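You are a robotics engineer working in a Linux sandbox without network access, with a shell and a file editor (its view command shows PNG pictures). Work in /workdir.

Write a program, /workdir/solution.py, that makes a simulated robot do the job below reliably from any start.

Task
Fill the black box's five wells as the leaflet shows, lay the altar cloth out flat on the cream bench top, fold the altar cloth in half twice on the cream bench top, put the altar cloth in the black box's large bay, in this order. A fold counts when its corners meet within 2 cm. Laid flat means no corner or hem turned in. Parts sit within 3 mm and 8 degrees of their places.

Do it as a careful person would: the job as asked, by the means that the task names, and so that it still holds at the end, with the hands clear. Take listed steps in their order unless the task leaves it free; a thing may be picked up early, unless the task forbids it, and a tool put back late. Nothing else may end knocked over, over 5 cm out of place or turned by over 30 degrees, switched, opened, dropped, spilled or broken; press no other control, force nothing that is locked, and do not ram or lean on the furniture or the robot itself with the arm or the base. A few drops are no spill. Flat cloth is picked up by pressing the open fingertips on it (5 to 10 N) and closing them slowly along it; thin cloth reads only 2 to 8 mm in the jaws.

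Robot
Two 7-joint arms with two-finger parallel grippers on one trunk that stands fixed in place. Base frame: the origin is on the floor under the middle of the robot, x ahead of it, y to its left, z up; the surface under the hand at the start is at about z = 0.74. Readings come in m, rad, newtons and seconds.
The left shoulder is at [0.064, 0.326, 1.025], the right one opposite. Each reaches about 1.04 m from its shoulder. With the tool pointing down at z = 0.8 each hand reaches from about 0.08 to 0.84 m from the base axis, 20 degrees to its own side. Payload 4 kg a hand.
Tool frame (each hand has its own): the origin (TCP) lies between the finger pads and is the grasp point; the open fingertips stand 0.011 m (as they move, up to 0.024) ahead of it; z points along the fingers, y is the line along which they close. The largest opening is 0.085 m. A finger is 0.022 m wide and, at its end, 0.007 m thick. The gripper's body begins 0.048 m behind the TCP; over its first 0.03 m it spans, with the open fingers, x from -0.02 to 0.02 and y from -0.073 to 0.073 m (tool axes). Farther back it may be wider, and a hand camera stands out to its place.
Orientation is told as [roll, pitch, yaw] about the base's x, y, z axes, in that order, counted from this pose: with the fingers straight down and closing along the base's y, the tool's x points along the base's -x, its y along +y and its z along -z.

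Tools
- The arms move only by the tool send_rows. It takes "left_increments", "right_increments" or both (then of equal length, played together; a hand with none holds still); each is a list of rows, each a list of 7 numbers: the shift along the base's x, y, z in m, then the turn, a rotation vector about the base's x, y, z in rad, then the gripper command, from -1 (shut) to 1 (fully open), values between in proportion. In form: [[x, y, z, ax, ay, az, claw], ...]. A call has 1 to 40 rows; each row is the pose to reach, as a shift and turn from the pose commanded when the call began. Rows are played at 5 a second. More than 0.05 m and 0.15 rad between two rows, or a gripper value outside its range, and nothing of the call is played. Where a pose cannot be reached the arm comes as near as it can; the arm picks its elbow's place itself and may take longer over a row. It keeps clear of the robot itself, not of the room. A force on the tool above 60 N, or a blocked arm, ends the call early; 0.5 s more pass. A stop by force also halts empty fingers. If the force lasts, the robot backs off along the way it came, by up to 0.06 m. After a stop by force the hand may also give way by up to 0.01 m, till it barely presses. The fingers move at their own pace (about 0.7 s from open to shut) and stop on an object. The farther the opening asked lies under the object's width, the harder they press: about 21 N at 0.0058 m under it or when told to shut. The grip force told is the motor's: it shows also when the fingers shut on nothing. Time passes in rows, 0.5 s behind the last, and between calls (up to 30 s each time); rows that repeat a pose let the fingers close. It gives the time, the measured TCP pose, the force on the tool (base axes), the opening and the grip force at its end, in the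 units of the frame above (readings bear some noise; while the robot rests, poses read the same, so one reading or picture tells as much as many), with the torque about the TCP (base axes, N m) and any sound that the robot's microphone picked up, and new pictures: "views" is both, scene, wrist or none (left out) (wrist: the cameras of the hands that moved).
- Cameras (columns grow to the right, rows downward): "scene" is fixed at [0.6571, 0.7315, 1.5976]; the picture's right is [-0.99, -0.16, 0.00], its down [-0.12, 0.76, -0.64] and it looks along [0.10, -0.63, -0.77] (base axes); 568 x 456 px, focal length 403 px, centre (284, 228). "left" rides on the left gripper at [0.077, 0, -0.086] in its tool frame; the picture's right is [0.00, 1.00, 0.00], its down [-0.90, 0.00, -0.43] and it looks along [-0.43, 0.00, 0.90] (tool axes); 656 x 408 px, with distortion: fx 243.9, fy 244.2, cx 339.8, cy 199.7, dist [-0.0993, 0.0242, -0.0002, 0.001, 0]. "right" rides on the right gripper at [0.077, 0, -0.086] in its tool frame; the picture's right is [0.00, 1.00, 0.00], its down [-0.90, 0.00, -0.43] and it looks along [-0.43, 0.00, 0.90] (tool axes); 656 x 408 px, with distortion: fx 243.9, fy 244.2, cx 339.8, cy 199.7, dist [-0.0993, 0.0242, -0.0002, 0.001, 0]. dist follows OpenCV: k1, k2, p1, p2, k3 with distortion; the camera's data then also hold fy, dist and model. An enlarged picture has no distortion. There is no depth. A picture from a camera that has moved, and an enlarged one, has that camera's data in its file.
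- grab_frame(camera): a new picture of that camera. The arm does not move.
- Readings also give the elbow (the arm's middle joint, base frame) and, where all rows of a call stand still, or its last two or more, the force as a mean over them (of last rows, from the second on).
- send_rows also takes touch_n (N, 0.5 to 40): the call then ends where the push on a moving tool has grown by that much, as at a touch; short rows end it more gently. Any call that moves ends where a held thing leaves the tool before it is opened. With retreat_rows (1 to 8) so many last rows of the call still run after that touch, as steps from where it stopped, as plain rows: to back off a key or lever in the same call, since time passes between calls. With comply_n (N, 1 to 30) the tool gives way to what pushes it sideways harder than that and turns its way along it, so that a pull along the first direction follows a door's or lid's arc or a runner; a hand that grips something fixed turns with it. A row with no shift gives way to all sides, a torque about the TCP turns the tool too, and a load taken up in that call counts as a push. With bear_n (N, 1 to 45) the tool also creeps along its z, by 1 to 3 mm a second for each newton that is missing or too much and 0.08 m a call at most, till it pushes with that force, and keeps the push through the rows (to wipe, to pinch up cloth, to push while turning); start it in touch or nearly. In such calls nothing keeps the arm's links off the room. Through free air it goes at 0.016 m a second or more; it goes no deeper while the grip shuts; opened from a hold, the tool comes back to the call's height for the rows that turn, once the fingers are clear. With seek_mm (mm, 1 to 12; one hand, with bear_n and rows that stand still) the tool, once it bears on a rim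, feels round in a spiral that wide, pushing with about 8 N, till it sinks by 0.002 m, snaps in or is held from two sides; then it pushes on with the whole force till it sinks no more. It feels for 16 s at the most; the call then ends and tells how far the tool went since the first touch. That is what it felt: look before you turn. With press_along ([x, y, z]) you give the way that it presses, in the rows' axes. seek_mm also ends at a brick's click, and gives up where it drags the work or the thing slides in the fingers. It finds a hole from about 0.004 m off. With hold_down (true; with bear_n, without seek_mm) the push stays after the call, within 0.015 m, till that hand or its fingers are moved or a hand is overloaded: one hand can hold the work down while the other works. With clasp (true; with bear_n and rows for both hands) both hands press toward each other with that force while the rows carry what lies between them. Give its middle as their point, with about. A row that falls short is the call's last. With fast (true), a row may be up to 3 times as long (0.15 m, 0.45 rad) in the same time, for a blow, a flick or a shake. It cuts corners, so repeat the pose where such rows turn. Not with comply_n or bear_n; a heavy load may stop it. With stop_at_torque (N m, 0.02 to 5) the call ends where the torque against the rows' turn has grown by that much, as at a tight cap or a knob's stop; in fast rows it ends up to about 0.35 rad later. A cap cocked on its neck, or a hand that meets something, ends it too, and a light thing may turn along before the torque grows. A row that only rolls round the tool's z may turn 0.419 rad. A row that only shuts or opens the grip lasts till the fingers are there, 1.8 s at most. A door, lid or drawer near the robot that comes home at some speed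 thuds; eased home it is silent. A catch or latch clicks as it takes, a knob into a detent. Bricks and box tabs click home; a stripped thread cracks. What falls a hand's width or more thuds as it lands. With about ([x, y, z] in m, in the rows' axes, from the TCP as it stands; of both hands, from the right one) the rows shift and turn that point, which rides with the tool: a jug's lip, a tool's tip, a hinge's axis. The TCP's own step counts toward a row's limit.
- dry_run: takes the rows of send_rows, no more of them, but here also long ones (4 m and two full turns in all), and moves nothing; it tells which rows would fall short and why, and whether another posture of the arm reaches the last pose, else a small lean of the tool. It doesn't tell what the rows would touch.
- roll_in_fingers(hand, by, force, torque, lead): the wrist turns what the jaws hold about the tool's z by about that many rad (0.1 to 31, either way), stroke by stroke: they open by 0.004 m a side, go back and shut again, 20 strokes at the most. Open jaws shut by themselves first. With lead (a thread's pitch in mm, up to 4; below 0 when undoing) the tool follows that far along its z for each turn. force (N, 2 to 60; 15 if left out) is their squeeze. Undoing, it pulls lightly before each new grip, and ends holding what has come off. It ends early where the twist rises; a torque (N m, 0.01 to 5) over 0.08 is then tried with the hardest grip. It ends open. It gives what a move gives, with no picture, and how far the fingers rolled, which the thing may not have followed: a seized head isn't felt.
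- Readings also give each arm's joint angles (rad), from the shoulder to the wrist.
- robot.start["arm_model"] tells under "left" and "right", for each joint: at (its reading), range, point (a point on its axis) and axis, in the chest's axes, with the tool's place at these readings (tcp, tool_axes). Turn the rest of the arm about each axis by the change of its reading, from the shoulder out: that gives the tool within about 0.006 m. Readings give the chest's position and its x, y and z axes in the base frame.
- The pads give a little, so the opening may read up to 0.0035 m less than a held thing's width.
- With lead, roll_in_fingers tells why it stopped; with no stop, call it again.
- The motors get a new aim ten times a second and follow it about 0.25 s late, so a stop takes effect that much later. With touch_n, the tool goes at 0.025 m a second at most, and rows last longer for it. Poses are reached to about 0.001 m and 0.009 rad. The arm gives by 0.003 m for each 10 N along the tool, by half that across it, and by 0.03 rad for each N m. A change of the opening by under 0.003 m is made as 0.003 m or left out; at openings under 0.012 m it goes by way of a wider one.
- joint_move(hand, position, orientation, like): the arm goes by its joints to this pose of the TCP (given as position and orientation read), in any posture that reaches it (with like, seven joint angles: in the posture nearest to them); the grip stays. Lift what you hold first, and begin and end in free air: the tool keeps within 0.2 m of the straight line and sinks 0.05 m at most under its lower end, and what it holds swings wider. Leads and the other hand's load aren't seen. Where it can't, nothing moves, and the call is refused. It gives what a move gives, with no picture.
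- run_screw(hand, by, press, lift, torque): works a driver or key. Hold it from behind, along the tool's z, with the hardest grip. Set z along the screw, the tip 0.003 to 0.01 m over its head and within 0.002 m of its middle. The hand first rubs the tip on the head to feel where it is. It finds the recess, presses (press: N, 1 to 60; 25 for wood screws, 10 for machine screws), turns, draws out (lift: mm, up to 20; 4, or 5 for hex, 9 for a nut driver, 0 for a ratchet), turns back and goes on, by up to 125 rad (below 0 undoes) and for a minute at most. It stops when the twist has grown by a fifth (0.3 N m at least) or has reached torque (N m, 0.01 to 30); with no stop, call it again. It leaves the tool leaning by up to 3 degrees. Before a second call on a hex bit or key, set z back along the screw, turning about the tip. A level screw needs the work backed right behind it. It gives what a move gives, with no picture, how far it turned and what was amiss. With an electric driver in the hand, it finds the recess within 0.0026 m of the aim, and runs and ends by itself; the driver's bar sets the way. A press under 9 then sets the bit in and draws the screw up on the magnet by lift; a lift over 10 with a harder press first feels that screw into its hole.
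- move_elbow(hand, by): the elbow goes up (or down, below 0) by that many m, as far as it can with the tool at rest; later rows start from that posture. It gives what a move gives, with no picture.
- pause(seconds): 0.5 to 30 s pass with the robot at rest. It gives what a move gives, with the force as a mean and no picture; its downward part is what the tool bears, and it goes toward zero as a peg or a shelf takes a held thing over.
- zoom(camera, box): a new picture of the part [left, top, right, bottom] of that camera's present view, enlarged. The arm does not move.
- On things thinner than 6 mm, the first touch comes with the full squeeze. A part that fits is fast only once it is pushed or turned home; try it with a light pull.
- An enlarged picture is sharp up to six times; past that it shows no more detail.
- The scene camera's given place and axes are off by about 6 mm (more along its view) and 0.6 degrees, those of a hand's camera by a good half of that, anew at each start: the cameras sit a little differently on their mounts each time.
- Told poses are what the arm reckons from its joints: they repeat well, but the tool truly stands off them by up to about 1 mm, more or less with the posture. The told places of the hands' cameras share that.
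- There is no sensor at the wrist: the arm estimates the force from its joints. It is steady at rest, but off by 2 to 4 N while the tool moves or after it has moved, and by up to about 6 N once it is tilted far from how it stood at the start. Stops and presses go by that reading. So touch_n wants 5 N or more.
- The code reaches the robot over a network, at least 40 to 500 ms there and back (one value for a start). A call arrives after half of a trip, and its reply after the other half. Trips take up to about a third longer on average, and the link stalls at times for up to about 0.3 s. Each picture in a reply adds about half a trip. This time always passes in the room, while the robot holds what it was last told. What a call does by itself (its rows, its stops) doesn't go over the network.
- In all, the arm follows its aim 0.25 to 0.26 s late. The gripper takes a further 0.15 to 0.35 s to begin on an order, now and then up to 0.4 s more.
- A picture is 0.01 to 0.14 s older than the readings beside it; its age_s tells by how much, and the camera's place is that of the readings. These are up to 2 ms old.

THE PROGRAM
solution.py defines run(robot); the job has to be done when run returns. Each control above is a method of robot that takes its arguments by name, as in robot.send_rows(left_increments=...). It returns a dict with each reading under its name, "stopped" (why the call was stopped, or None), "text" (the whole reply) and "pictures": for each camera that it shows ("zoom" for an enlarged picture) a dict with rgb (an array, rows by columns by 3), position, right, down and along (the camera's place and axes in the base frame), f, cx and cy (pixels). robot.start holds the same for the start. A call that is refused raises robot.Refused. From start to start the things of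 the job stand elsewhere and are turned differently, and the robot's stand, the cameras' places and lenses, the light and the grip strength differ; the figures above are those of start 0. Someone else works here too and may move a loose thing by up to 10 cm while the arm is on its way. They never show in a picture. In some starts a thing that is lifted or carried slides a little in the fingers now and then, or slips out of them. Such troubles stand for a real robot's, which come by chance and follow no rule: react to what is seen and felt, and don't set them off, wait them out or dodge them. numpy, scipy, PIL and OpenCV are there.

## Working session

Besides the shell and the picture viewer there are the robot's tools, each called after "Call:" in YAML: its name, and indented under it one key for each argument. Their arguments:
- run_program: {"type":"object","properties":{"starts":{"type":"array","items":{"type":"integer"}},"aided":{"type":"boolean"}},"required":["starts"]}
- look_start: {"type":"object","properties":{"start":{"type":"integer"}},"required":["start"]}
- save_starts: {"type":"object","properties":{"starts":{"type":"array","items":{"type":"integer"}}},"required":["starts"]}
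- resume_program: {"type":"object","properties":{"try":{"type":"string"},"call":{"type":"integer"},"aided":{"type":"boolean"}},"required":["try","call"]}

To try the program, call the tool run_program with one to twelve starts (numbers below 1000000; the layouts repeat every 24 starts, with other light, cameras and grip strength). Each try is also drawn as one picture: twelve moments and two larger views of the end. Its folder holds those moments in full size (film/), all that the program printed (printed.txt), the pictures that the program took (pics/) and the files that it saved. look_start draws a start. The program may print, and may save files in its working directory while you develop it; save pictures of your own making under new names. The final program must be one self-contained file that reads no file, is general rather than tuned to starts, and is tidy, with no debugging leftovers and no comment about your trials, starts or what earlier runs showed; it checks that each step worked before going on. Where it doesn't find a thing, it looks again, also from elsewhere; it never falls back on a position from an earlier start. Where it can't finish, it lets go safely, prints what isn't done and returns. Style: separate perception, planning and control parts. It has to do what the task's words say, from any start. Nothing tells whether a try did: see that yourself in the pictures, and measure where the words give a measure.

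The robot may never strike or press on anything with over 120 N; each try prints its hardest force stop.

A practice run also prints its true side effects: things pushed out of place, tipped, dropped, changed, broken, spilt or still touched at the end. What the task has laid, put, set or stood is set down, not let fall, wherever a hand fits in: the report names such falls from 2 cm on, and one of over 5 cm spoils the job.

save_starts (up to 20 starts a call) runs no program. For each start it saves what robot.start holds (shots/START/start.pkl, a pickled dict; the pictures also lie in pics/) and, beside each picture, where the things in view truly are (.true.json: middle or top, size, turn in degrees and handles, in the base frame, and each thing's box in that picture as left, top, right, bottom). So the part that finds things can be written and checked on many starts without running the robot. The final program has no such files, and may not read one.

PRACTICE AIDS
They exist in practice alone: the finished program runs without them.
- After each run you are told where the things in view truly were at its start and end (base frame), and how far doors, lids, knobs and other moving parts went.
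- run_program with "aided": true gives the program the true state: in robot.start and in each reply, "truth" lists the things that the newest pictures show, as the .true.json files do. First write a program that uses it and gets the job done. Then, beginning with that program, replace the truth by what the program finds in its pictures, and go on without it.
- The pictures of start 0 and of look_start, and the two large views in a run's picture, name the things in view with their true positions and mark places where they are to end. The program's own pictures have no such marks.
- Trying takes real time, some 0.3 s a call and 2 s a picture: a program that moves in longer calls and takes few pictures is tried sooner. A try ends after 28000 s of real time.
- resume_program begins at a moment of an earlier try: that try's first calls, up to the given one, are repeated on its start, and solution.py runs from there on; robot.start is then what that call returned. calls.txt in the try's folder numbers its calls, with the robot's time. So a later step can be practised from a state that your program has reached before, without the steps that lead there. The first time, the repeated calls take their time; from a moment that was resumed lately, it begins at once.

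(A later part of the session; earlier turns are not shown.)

View /workdir/tmp/a.png

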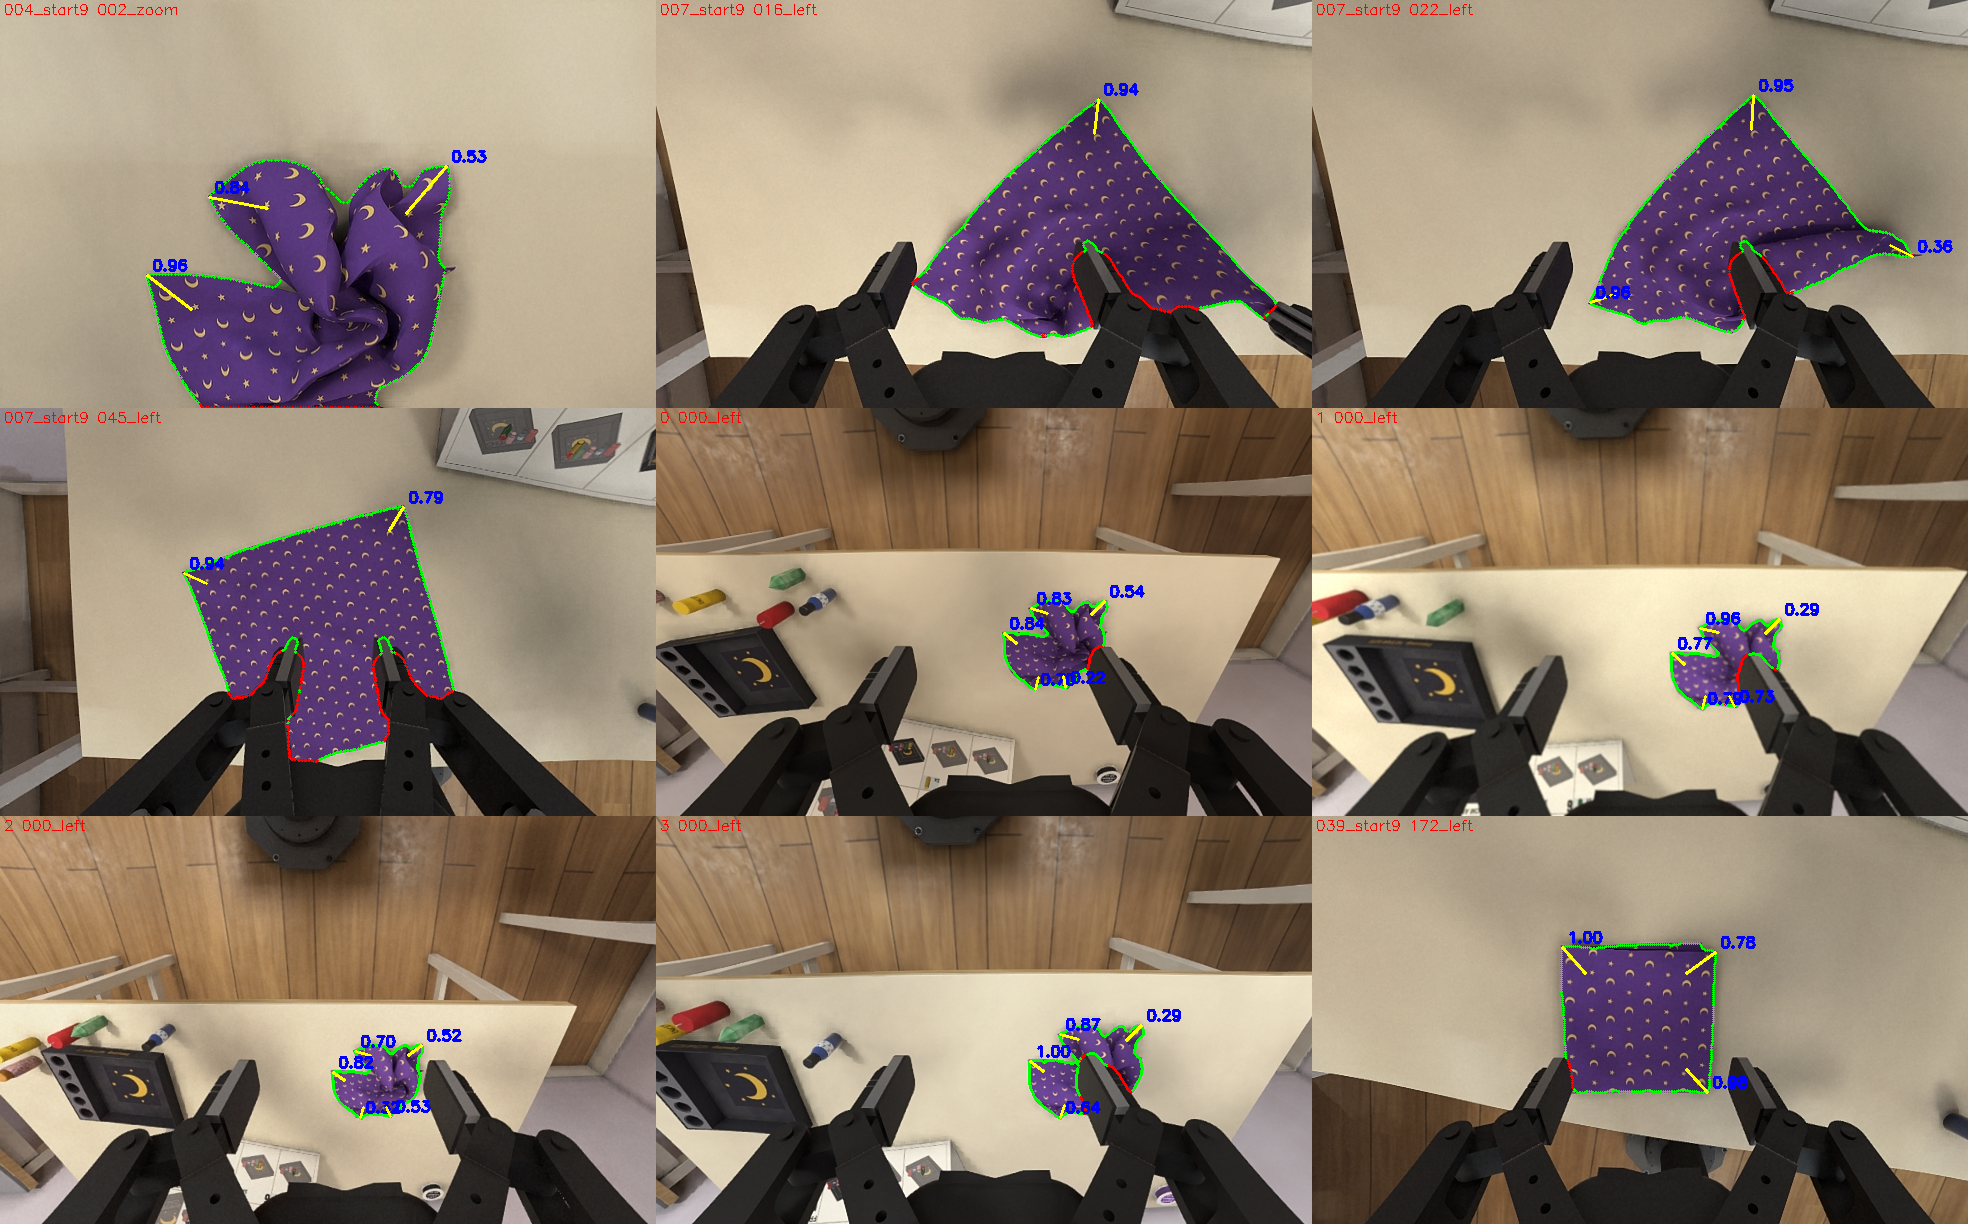

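```bash
cd /workdir && ls src dev && wc -l src/* && cat dev/b.sh && cat src/a_head.py src/d_view.py
```

```text
dev:
L.py
an.py
b.sh
e1.py
e10.py
e11.py
e12.py
e13.py
e14.py
e15.py
e16.py
e17.py
e18.py
e19.py
e2.py
e20.py
e21.py
e22.py
e23.py
e24.py
e25.py
e26.py
e3.py
e30.py
e31.py
e32.py
e4.py
e40.py
e41.py
e42.py
e5.py
e6.py
e7.py
e8.py
e9.py
grid.py
m1.py
m10.py
m11.py
m12.py
m2.py
m3.py
m4.py
m5.py
m6.py
m7.py
m8.py
m9.py
mont.py
sheet.py
x0.py

src:
a_head.py
b_reach.py
c_control.py
d_view.py
e2_cloth.py
e_kit.py
f_plan_kit.py
g_eyes.py
h_wells.py
z_dev.py
   88 src/a_head.py
   60 src/b_reach.py
  117 src/c_control.py
  117 src/d_view.py
  114 src/e2_cloth.py
  350 src/e_kit.py
  132 src/f_plan_kit.py
   40 src/g_eyes.py
  281 src/h_wells.py
   22 src/z_dev.py
 1321 total
#!/bin/bash
cd /workdir; cat src/a_head.py src/d_view.py src/e_kit.py $(ls src/e2_*.py 2>/dev/null) src/b_reach.py src/f_plan_kit.py $(ls src/f2_*.py 2>/dev/null) src/c_control.py src/g_eyes.py src/h_wells.py $(ls src/i_*.py 2>/dev/null) src/z_dev.py dev/$1.py > solution.py; python3 -c "import ast;ast.parse(open('solution.py').read())"
"""Altar kit: fill the five wells, lay the cloth flat, fold it twice and put it in the bay."""
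import functools
import itertools
from dataclasses import dataclass

import cv2
import numpy as np
from scipy.optimize import least_squares
from scipy.spatial.transform import Rotation

PI = np.pi
UP = np.array([0.0, 0.0, 1.0])
HANDS = ("left", "right")
BENCH_Z = 0.74
FULL_OPEN = 0.085


class Failed(Exception):
    """A step cannot be finished."""


# ======================================================================================
# Geometry
# ======================================================================================

def turn(vector):
    return cv2.Rodrigues(np.array(vector, float))[0]


def heading(angle):
    return np.array([np.cos(angle), np.sin(angle), 0.0])


def bearing(vector):
    return float(np.arctan2(vector[1], vector[0]))


def wrap(angle, period=2 * PI):
    return (angle + period / 2) % period - period / 2


def unit(vector):
    return np.asarray(vector, float) / np.linalg.norm(vector)


def at_height(point, z):
    return np.array([point[0], point[1], z])


def span(a, b):
    """Horizontal distance."""
    return float(np.hypot(a[0] - b[0], a[1] - b[1]))


@dataclass
class Frame:
    """A level frame: a point, and the bearing of its first axis."""
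    origin: np.ndarray
    yaw: float

    def point(self, ahead, left, z):
        return at_height(self.origin + ahead * heading(self.yaw) + left * heading(self.yaw + PI / 2), z)

    def local(self, points):
        """(ahead, left) of these points."""
        return (np.asarray(points) - self.origin) @ np.column_stack([heading(self.yaw), heading(self.yaw + PI / 2)])

    def grid(self, aheads, lefts, z):
        return (at_height(self.origin, z) + np.asarray(aheads)[:, None, None] * heading(self.yaw)
                + np.asarray(lefts)[None, :, None] * heading(self.yaw + PI / 2))


TOOL_DOWN = np.diag([-1.0, 1.0, -1.0])


def tool(facing, lean=0.0, side=0.0):
    """Tool axes with the camera on the side `facing`. The fingers swing from straight down
    toward that side by `lean`, and then about the level facing axis toward its left by `side`."""
    return turn(UP * facing) @ turn([side, 0, 0]) @ turn([0, -lean, 0]) @ turn(UP * PI) @ TOOL_DOWN


def swing_and_facing(axes):
    """Split tool axes into the least swing from straight down and the facing before it."""
    normal = np.cross(-UP, axes[:, 2])
    size = np.linalg.norm(normal)
    swing = normal / size * np.arctan2(size, -axes[2, 2]) if size > 1e-9 else np.zeros(3)
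    return swing, bearing(turn(-swing) @ axes[:, 0])


# ======================================================================================
# Perception: pictures and cameras
# ======================================================================================

# Colours as bounds on (log red/green, log blue/green, brightness), all relative to the bench top.
COLOURS = {
    "bench": ((-0.07, 0.07), (-0.09, 0.09), (0.55, 9)),
    "ground": ((-0.09, 0.12), (-0.16, 0.14), (0.3, 9)),
    "dark": ((-0.3, 0.3), (-0.2, 0.45), (0, 0.4)),
    "cap": ((-0.3, 0.15), (0.04, 0.4), (0, 0.42)),
    "red": ((0.55, 9), (-0.5, 0.5), (0.12, 9)),
    "yellow": ((-0.2, 0.26), (-9, -0.62), (0.18, 9)),
    "green": ((-9, -0.14), (-0.6, 0.1), (0.12, 9)),
    "cork": ((0.16, 0.5), (-1.2, -0.34), (0.18, 9)),
    "pink": ((0.09, 0.5), (-0.04, 0.3), (0.25, 9)),
    "blue": ((-9, -0.03), (0.42, 9), (0.15, 9)),
    "print": ((0.1, 0.9), (-9, 9), (0.12, 9)),
    "purple": ((0.12, 0.9), (0.4, 9), (0.12, 9)),
}


def bench_colour(rgb):
    """The colour of the lit bench top in a picture that shows much of it."""
    rgb = np.asarray(rgb)[::4, ::4].reshape(-1, 3).astype(float)
    red, green, blue = rgb.T
    pale = rgb[(blue > 0.6 * red) & (blue < 0.99 * red) & (green > 0.8 * red) & (green > 90)]
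    if len(pale) < 200:
        return np.array([215.0, 205.0, 180.0])
    return np.median(pale[pale[:, 1] >= np.percentile(pale[:, 1], 55)], axis=0)


def shades(rgb, white):
    logs = np.log((rgb.astype(np.float32) + 4) / (white + 4).astype(np.float32))
    return logs[..., 0] - logs[..., 1], logs[..., 2] - logs[..., 1], np.exp(logs.max(-1))


def coloured(shade, *names):
    return np.any([np.all([(low < part) & (part < high) for part, (low, high) in zip(shade, COLOURS[name])], 0)
                   for name in names], 0)


def disc(radius):
    return cv2.getStructuringElement(cv2.MORPH_ELLIPSE, (2 * int(radius) + 1,) * 2)


def tidied(mask, specks, holes):
    """The mask without specks and holes up to these radii."""
    mask = cv2.morphologyEx(mask.astype(np.uint8), cv2.MORPH_OPEN, disc(specks))
    return cv2.morphologyEx(mask, cv2.MORPH_CLOSE, disc(holes)) > 0


def blobs(mask, least=1):
    """The mask's connected pieces as arrays of (column, row), the largest first."""
    count, labels, stats, _ = cv2.connectedComponentsWithStats(mask.astype(np.uint8))
    pieces = []
    for label in sorted(range(1, count), key=lambda k: -stats[k, 4]):
        left, top, width, height, area = stats[label]
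        if area >= least:
            pieces.append(np.argwhere(labels[top:top + height, left:left + width] == label)[:, ::-1] + [left, top])
    return pieces


class View:
    """A picture with its camera. `mount` corrects the told pose: a shift and a turn in camera axes."""

    def __init__(self, picture, mount=np.zeros(6), white=None):
        self.picture, self.white = picture, white
        self.rgb = np.asarray(picture["rgb"])
        told = Rotation.from_matrix(np.column_stack([picture[k] for k in ("right", "down", "along")])).as_matrix()
        self.origin = np.array(picture["position"], float) + told @ mount[:3]
        self.axes = told @ turn(mount[3:])
        self.focal = np.array([picture["f"], picture.get("fy", picture["f"])], float)
        self.centre = np.array([picture["cx"], picture["cy"]], float) - 0.5
        self.dist = np.array(picture.get("dist", np.zeros(5)), float)
        self.size = np.array(self.rgb.shape[1::-1])

    def project(self, points):
        local = (np.asarray(points, float) - self.origin) @ self.axes
        flat = local[..., :2] / np.maximum(local[..., 2:], 1e-3)
        x, y = flat[..., 0], flat[..., 1]
        k1, k2, p1, p2, k3 = self.dist
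        r2 = np.minimum(x * x + y * y, 4.0)
        gain = 1 + r2 * (k1 + r2 * (k2 + r2 * k3))
        bent = np.stack([x * gain + 2 * p1 * x * y + p2 * (r2 + 2 * x * x),
                         y * gain + 2 * p2 * x * y + p1 * (r2 + 2 * y * y)], -1)
        return bent * self.focal + self.centre

    def rays(self, pixels):
        pixels = np.asarray(pixels, float)
        bent = ((pixels - self.centre) / self.focal).reshape(-1, 1, 2)
        flat = cv2.undistortPointsIter(bent, np.eye(3), self.dist, None, None, (cv2.TERM_CRITERIA_COUNT, 20, 0))
        rays = np.c_[flat[:, 0], np.ones(len(flat))] @ self.axes.T
        return (rays / np.linalg.norm(rays, axis=1, keepdims=True)).reshape(*pixels.shape[:-1], 3)

    def on_level(self, pixels, z):
        """Where the pixels' rays meet the level plane at height z."""
        rays = self.rays(pixels)
        return self.origin + rays * (z - self.origin[2]) / np.minimum(rays[..., 2:], -1e-3)

    def inside(self, pixels, margin=2):
        return np.all((pixels >= margin) & (pixels <= self.size - 1 - margin), axis=-1)

    def sample(self, image, pixels):
        """The image's values at these pixels, which come as a two-dimensional array of them."""
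        pixels = pixels.astype(np.float32)
        return cv2.remap(image, pixels[..., 0], pixels[..., 1], cv2.INTER_LINEAR)

    def pixel_size(self, point):
        return float((point - self.origin) @ self.axes[:, 2]) / self.focal[0]

    def shade(self):
        return shades(cv2.GaussianBlur(self.rgb.astype(np.float32), (0, 0), 0.8), self.white)

    def mask(self, *names):
        return coloured(self.shade, *names)
```

```bash
cd /workdir && cat src/e2_cloth.py src/b_reach.py src/c_control.py src/g_eyes.py
```

```text
# ======================================================================================
# Perception: the cloth
# ======================================================================================

CLOTH_SIDE = 0.316
OUTLINE_STEP = 0.002


@dataclass
class Corner:
    """A pointed place of the cloth's outline, the bearing of its bisector, and how much it looks like a true corner."""
    point: np.ndarray
    inward: float
    merit: float


@dataclass
class Outline:
    """The cloth's outline, counter-clockwise in even steps, and which of its points are no hidden stretch."""
    points: np.ndarray
    sure: np.ndarray

    @property
    def area(self):
        return cv2.contourArea(self.points[:, :2].astype(np.float32))

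    @property
    def middle(self):
        moments = cv2.moments(self.points[:, :2].astype(np.float32))
        return np.array([moments["m10"] / moments["m00"], moments["m01"] / moments["m00"], self.points[0, 2]])

    def chords(self, length):
        """From each point, the vectors to the points this far on and this far back."""
        count = round(length / OUTLINE_STEP)
        return np.roll(self.points, -count, 0) - self.points, np.roll(self.points, count, 0) - self.points

    def angles(self, length):
        on, back = self.chords(length)
        return (np.arctan2(back[:, 1], back[:, 0]) - np.arctan2(on[:, 1], on[:, 0])) % (2 * PI)

    def corners(self):
        """The pointed places, in their order round the outline."""
        fine, coarse, (on, back) = self.angles(0.01), self.angles(0.034), self.chords(0.034)
        sharpness, corners = fine + self.angles(0.02), []
        for index in np.flatnonzero((fine < 2.15) & (coarse < 2.2)):
            near = np.arange(index - 10, index + 11) % len(fine)
            if sharpness[index] == sharpness[near].min() and self.sure[near[4:-4]].mean() > 0.8:
                merit = 1 - 0.7 * abs(coarse[index] - PI / 2) - 1.5 * max(fine[index] - min(coarse[index], PI / 2) - 0.25, 0)
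                corners.append(Corner(self.points[index], bearing(unit(on[index]) + unit(back[index])), merit))
        return [corner for corner in corners if corner.merit > 0]

    def quad(self):
        """The corners of the four-sided figure that the outline is nearest to, counter-clockwise."""
        quad = np.c_[cv2.boxPoints(cv2.minAreaRect((self.points[:, :2] * 1000).astype(np.float32))) / 1000,
                     np.full(4, self.points[0, 2])]
        for reach in (0.03, 0.012):
            refined = []
            for before, corner, after in zip(np.roll(quad, 1, 0), quad, np.roll(quad, -1, 0)):
                normals, offsets = [], []
                for other in (before, after):
                    side = Frame(corner, bearing(other - corner))
                    along, off = side.local(self.points).T
                    used = self.sure & (along > 0.016) & (along < 0.085) & (np.abs(off) < reach)
                    slope, offset = np.polyfit(along[used], off[used], 1) if used.sum() > 12 else (0.0, 0.0)
                    normals.append(heading(side.yaw + PI / 2 + np.arctan(slope))[:2])
                    offsets.append(normals[-1] @ side.point(0, offset, 0)[:2])
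                refined.append(at_height(np.linalg.lstsq(np.array(normals), offsets, rcond=None)[0], corner[2]))
            quad = np.array(refined)
        return quad

    def departure(self, quad):
        """How far the outline strays from the four-sided figure at the worst."""
        figure = quad[:, :2].astype(np.float32)
        return max(abs(cv2.pointPolygonTest(figure, (float(x), float(y)), True)) for x, y, _ in self.points)


def sides_of(quad):
    return np.linalg.norm(np.roll(quad, -1, 0) - quad, axis=1)


def find_cloth(view, z=BENCH_Z + 0.002):
    """The outline of the purple cloth with its gold print, as it lies at this height; or None."""
    purple = tidied(view.mask("purple"), 1, 0)
    pieces = blobs(purple, 300)
    if not pieces:
        return None
    size = view.pixel_size(view.on_level(pieces[0].mean(0), z))
    hull = cv2.morphologyEx(purple.astype(np.uint8), cv2.MORPH_CLOSE, disc(0.02 / size)) > 0
    cloth = tidied(purple | (hull & view.mask("print", "dark")), 0, max(2, 0.004 / size))
    pixels = max(cv2.findContours(cloth.astype(np.uint8), cv2.RETR_EXTERNAL, cv2.CHAIN_APPROX_NONE)[0],
                 key=cv2.contourArea)[:, 0].astype(float)
    pixels = np.mean([np.roll(pixels, shift, 0) for shift in range(-1, 2)], 0)
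    points = view.on_level(pixels, z)
    if cv2.contourArea(points[:, :2].astype(np.float32), oriented=True) < 0:
        points = points[::-1]
    lengths = np.r_[0, np.cumsum(np.linalg.norm(np.diff(points, axis=0), axis=1))]
    marks = np.arange(0, lengths[-1], OUTLINE_STEP)
    outline = Outline(np.column_stack([np.interp(marks, lengths, column) for column in points.T]), None)
    if not 0.005 < outline.area < 0.13:
        return None
    on, back = outline.chords(0.006)
    beside = view.project(outline.points + np.cross(on - back, UP) * max(0.4, 4 * size / 0.012))
    outline.sure = view.inside(beside) & (view.sample(view.mask("ground").astype(np.float32), beside[None])[0] > 0.5)
    return outline


def lies_flat(outline):
    """Whether the outline is the cloth's whole square, with no corner or hem turned in."""
    quad = outline.quad()
    tips = np.linalg.norm(outline.points[:, None] - quad, axis=-1).min(0)
    return (outline.area > 0.94 * CLOTH_SIDE ** 2 and sides_of(quad).min() > 0.95 * CLOTH_SIDE
            and tips.max() < 0.008 and outline.departure(quad) < 0.009 and outline.sure.mean() > 0.85)

# ======================================================================================
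# Planning: reach
# ======================================================================================

SHOULDER = {"left": np.array([0.06, 0.33, 1.025]), "right": np.array([0.06, -0.33, 1.025])}
OUTWARD = {"left": 1.0, "right": -1.0}
WRIST_TO_TCP, UPPER_ARM, FOREARM = 0.3095, 0.42, 0.314
CAMERA_SEAT = np.array([0.077, 0.0, -0.086])
PLUMB_LEAN = 0.445  # the lean at which a hand's camera looks straight down


def nearer_hand(point):
    return min(HANDS, key=lambda hand: span(point, SHOULDER[hand]))


def rest_pose(hand):
    return SHOULDER[hand] + [0.38, 0.1 * OUTWARD[hand], 0.0], tool(0.0, 0.2)


def wrist_offset(hand, at, axes):
    return at - WRIST_TO_TCP * axes[:, 2] - SHOULDER[hand]


def forearm_bearing(hand, at, axes):
    return bearing(wrist_offset(hand, at, axes) + 0.05 * heading(0.0)) - 0.25 * OUTWARD[hand]


def free_facing(hand, at, axes, facing):
    """The same facing, counted within the last joint's range."""
    middle = forearm_bearing(hand, at, axes)
    return middle + wrap(facing - middle)


def spare_reach(hand, at, axes):
    """The room in metres that the pose leaves to the arm's nearest limit; below 0 it is out of reach."""
    wrist = wrist_offset(hand, at, axes)
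    length = np.linalg.norm(wrist)
    dip = np.arccos(np.clip((length ** 2 + FOREARM ** 2 - UPPER_ARM ** 2) / (2 * length * FOREARM), -1, 1))
    forearm = turn(dip * unit(np.cross(UP, wrist))) @ wrist / length
    bend = np.arccos(np.clip(forearm @ axes[:, 2], -1, 1))
    twist = abs(wrap(swing_and_facing(axes)[1] - forearm_bearing(hand, at, axes)))
    return min(UPPER_ARM + FOREARM - 0.004 - length, length - 0.27, 0.2 * (2.0 - bend), 0.2 * (2.6 - twist))


def easy_posture(hand, at):
    inward = -OUTWARD[hand] * bearing(at - SHOULDER[hand])
    return [inward - 0.4, 0.6, -0.6, 1.4, 0.3, 1.5, -0.4]


def viewpoint(hand, target, distance, facings, leans=(PLUMB_LEAN, 0.6, 0.75, 0.9, 1.05, 1.2), ahead=0.0):
    """The first pose in reach whose camera has the target at this distance, `ahead` rad above its axis."""
    for lean, facing in itertools.product(leans, facings):
        axes = tool(facing, lean)
        slant = lean - PLUMB_LEAN + ahead
        camera = target + distance * (np.cos(slant) * UP - np.sin(slant) * heading(facing))
        at = camera - axes @ CAMERA_SEAT
        if spare_reach(hand, at, axes) > 0.005:
            return at, axes
    return None


# ======================================================================================
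# Control: the arms
# ======================================================================================


@dataclass
class Step:
    """A waypoint of one hand. What is None stays as it is."""
    at: object = None
    axes: object = None
    opening: object = None
    rows: int = 1


class Arms:
    """Moves the hands through absolute poses and keeps the latest readings."""

    def __init__(self, robot):
        self.robot = robot
        self.reading = robot.start
        self.asked = {hand: FULL_OPEN if self.opening(hand) > 0.08 else 0.0 if self.opening(hand) < 0.01
                      else self.opening(hand) for hand in HANDS}

    def place(self, hand):
        return np.array(self.reading[hand + "_position"], float)

    def axes(self, hand):
        return Rotation.from_euler("xyz", self.reading[hand + "_orientation"]).as_matrix() @ TOOL_DOWN

    def opening(self, hand):
        return self.reading[hand + "_opening"]

    def force(self, hand):
        return np.array(self.reading[hand + "_contact_force"], float)

    def _poses(self, paths, speed, spin):
        """One pose for each row and hand. The hands pass their waypoints together, and each
        wrist turns the way that stays clear of its last joint's end."""
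        now, poses = {}, {hand: [] for hand in paths}
        for hand in paths:
            swing, facing = swing_and_facing(self.axes(hand))
            now[hand] = np.r_[self.place(hand), swing, free_facing(hand, self.place(hand), self.axes(hand), facing),
                              self.asked[hand]]
        for steps in itertools.zip_longest(*paths.values(), fillvalue=Step()):
            goal, count = {}, 1
            for hand, step in zip(paths, steps):
                new = now[hand].copy()
                if step.at is not None:
                    new[:3] = step.at
                if step.axes is not None:
                    new[3:6], facing = swing_and_facing(step.axes)
                    new[6] = free_facing(hand, new[:3], step.axes, facing)
                if step.opening is not None:
                    new[7] = step.opening
                change = new - now[hand]
                angle = np.linalg.norm(change[3:6] + UP * change[6]) * (1 + 0.4 * np.linalg.norm(new[3:6]))
                count = max(count, step.rows, int(np.ceil(np.linalg.norm(change[:3]) / speed - 1e-6)),
                            int(np.ceil(angle / spin - 1e-6)))
                goal[hand] = new
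            for hand in paths:
                for state in np.linspace(now[hand], goal[hand], count + 1)[1:]:
                    poses[hand].append((state[:3], turn(state[3:6]) @ tool(state[6]), state[7]))
            now = goal
        return poses

    @staticmethod
    def _rows(poses, place, axes):
        return [[*map(float, at - place), *map(float, Rotation.from_matrix(to @ axes.T).as_rotvec()),
                 float(np.clip(2 * opening / FULL_OPEN - 1, -1, 1))] for at, to, opening in poses]

    def move(self, paths, speed=0.048, spin=0.14, **options):
        """Play the waypoints {hand: [Step]}. True if nothing stopped the call or fell short."""
        poses = self._poses(paths, speed, spin)
        base = {hand: (self.place(hand), self.axes(hand)) for hand in paths}
        total = len(next(iter(poses.values())))
        for first in range(0, total, 40):
            part = {hand: poses[hand][first:first + 40] for hand in paths}
            rows = {hand + "_increments": self._rows(part[hand], *base[hand]) for hand in paths}
            self.reading = self.robot.send_rows(**rows, **options)
            if self.reading["stopped"] or "out of reach" in self.reading["text"]:
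                "changed by as much" in (self.reading["stopped"] or "") or log("stop", self.reading["stopped"], [l for l in self.reading["text"].split("\n") if "reach" in l])  # DEV
                return False
            for hand in paths:
                base[hand], self.asked[hand] = part[hand][-1][:2], part[hand][-1][2]
        return True

    def go(self, hand, *steps, **options):
        return self.move({hand: list(steps)}, **options)

    def travel(self, hand, at, axes, height, opening=None):
        """Go to the pose by way of this height, or higher where either end lies higher."""
        here, steps = self.place(hand), []
        if here[2] < height - 0.005:
            steps.append(Step(at_height(here, height)))
        steps.append(Step(at_height(at, max(at[2], height)), axes, opening))
        if at[2] < height:
            steps.append(Step(at))
        return self.go(hand, *steps)

    def settle(self, hand, at, axes):
        """Take out what is left between the measured pose and the wanted one."""
        for _ in range(2):
            slant = np.linalg.norm(Rotation.from_matrix(axes @ self.axes(hand).T).as_rotvec())
            if np.linalg.norm(self.place(hand) - at) > 0.0004 or slant > 0.006:
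                self.go(hand, Step(at, axes))

    def reset_posture(self, hand, at, axes):
        """Go by the joints into the elbow-up posture with the wrist mid-range."""
        angles = Rotation.from_matrix(axes @ TOOL_DOWN).as_euler("xyz")
        self.reading = self.robot.joint_move(hand=hand, position=list(map(float, at)),
                                             orientation=list(map(float, angles)), like=easy_posture(hand, at))

    def wait(self, seconds):
        self.reading = self.robot.pause(seconds=seconds)


class Eyes:
    """Takes pictures with the hands' cameras and keeps what is known about these."""

    def __init__(self, robot, arms):
        self.robot, self.arms = robot, arms
        self.mount = {hand: np.zeros(6) for hand in HANDS}
        self.lens = {hand: robot.start["pictures"][hand] for hand in HANDS}
        self.white = {hand: bench_colour(self.lens[hand]["rgb"]) for hand in HANDS}
        self.seat = {}
        for hand in HANDS:
            view, axes = View(self.lens[hand]), arms.axes(hand)
            self.seat[hand] = axes.T @ (view.origin - arms.place(hand)), axes.T @ view.axes

    def view(self, hand, picture):
        return View(picture, self.mount[hand], self.white[hand])

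    def expected(self, hand):
        """The camera as it stands now, without a new picture."""
        shift, axes = (self.arms.axes(hand) @ part for part in self.seat[hand])
        return self.view(hand, {**self.lens[hand], "position": self.arms.place(hand) + shift,
                                "right": axes[:, 0], "down": axes[:, 1], "along": axes[:, 2]})

    def look(self, hand, rebalance=False):
        """A new picture. With `rebalance` the bench top in it sets the camera's white."""
        picture = self.robot.grab_frame(camera=hand)["pictures"][hand]
        if rebalance:
            self.white[hand] = bench_colour(picture["rgb"])
        return self.view(hand, picture)

    def close_up(self, hand, points, margin):
        """An enlarged picture that holds these points with a margin in metres round them."""
        camera = self.expected(hand)
        points = np.reshape(points, (-1, 3))
        pixels, margin = camera.project(points), margin / camera.pixel_size(points.mean(0))
        low, high = pixels.min(0) - margin, pixels.max(0) + margin
        half = min(max(np.max((high - low) / camera.size), 1 / 6), 1) * camera.size / 2
        middle = np.clip((low + high) / 2, half, camera.size - half)
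        box = [int(v) for v in (*(middle - half), *(middle + half))]
        return self.view(hand, self.robot.zoom(camera=hand, box=box)["pictures"]["zoom"])
```

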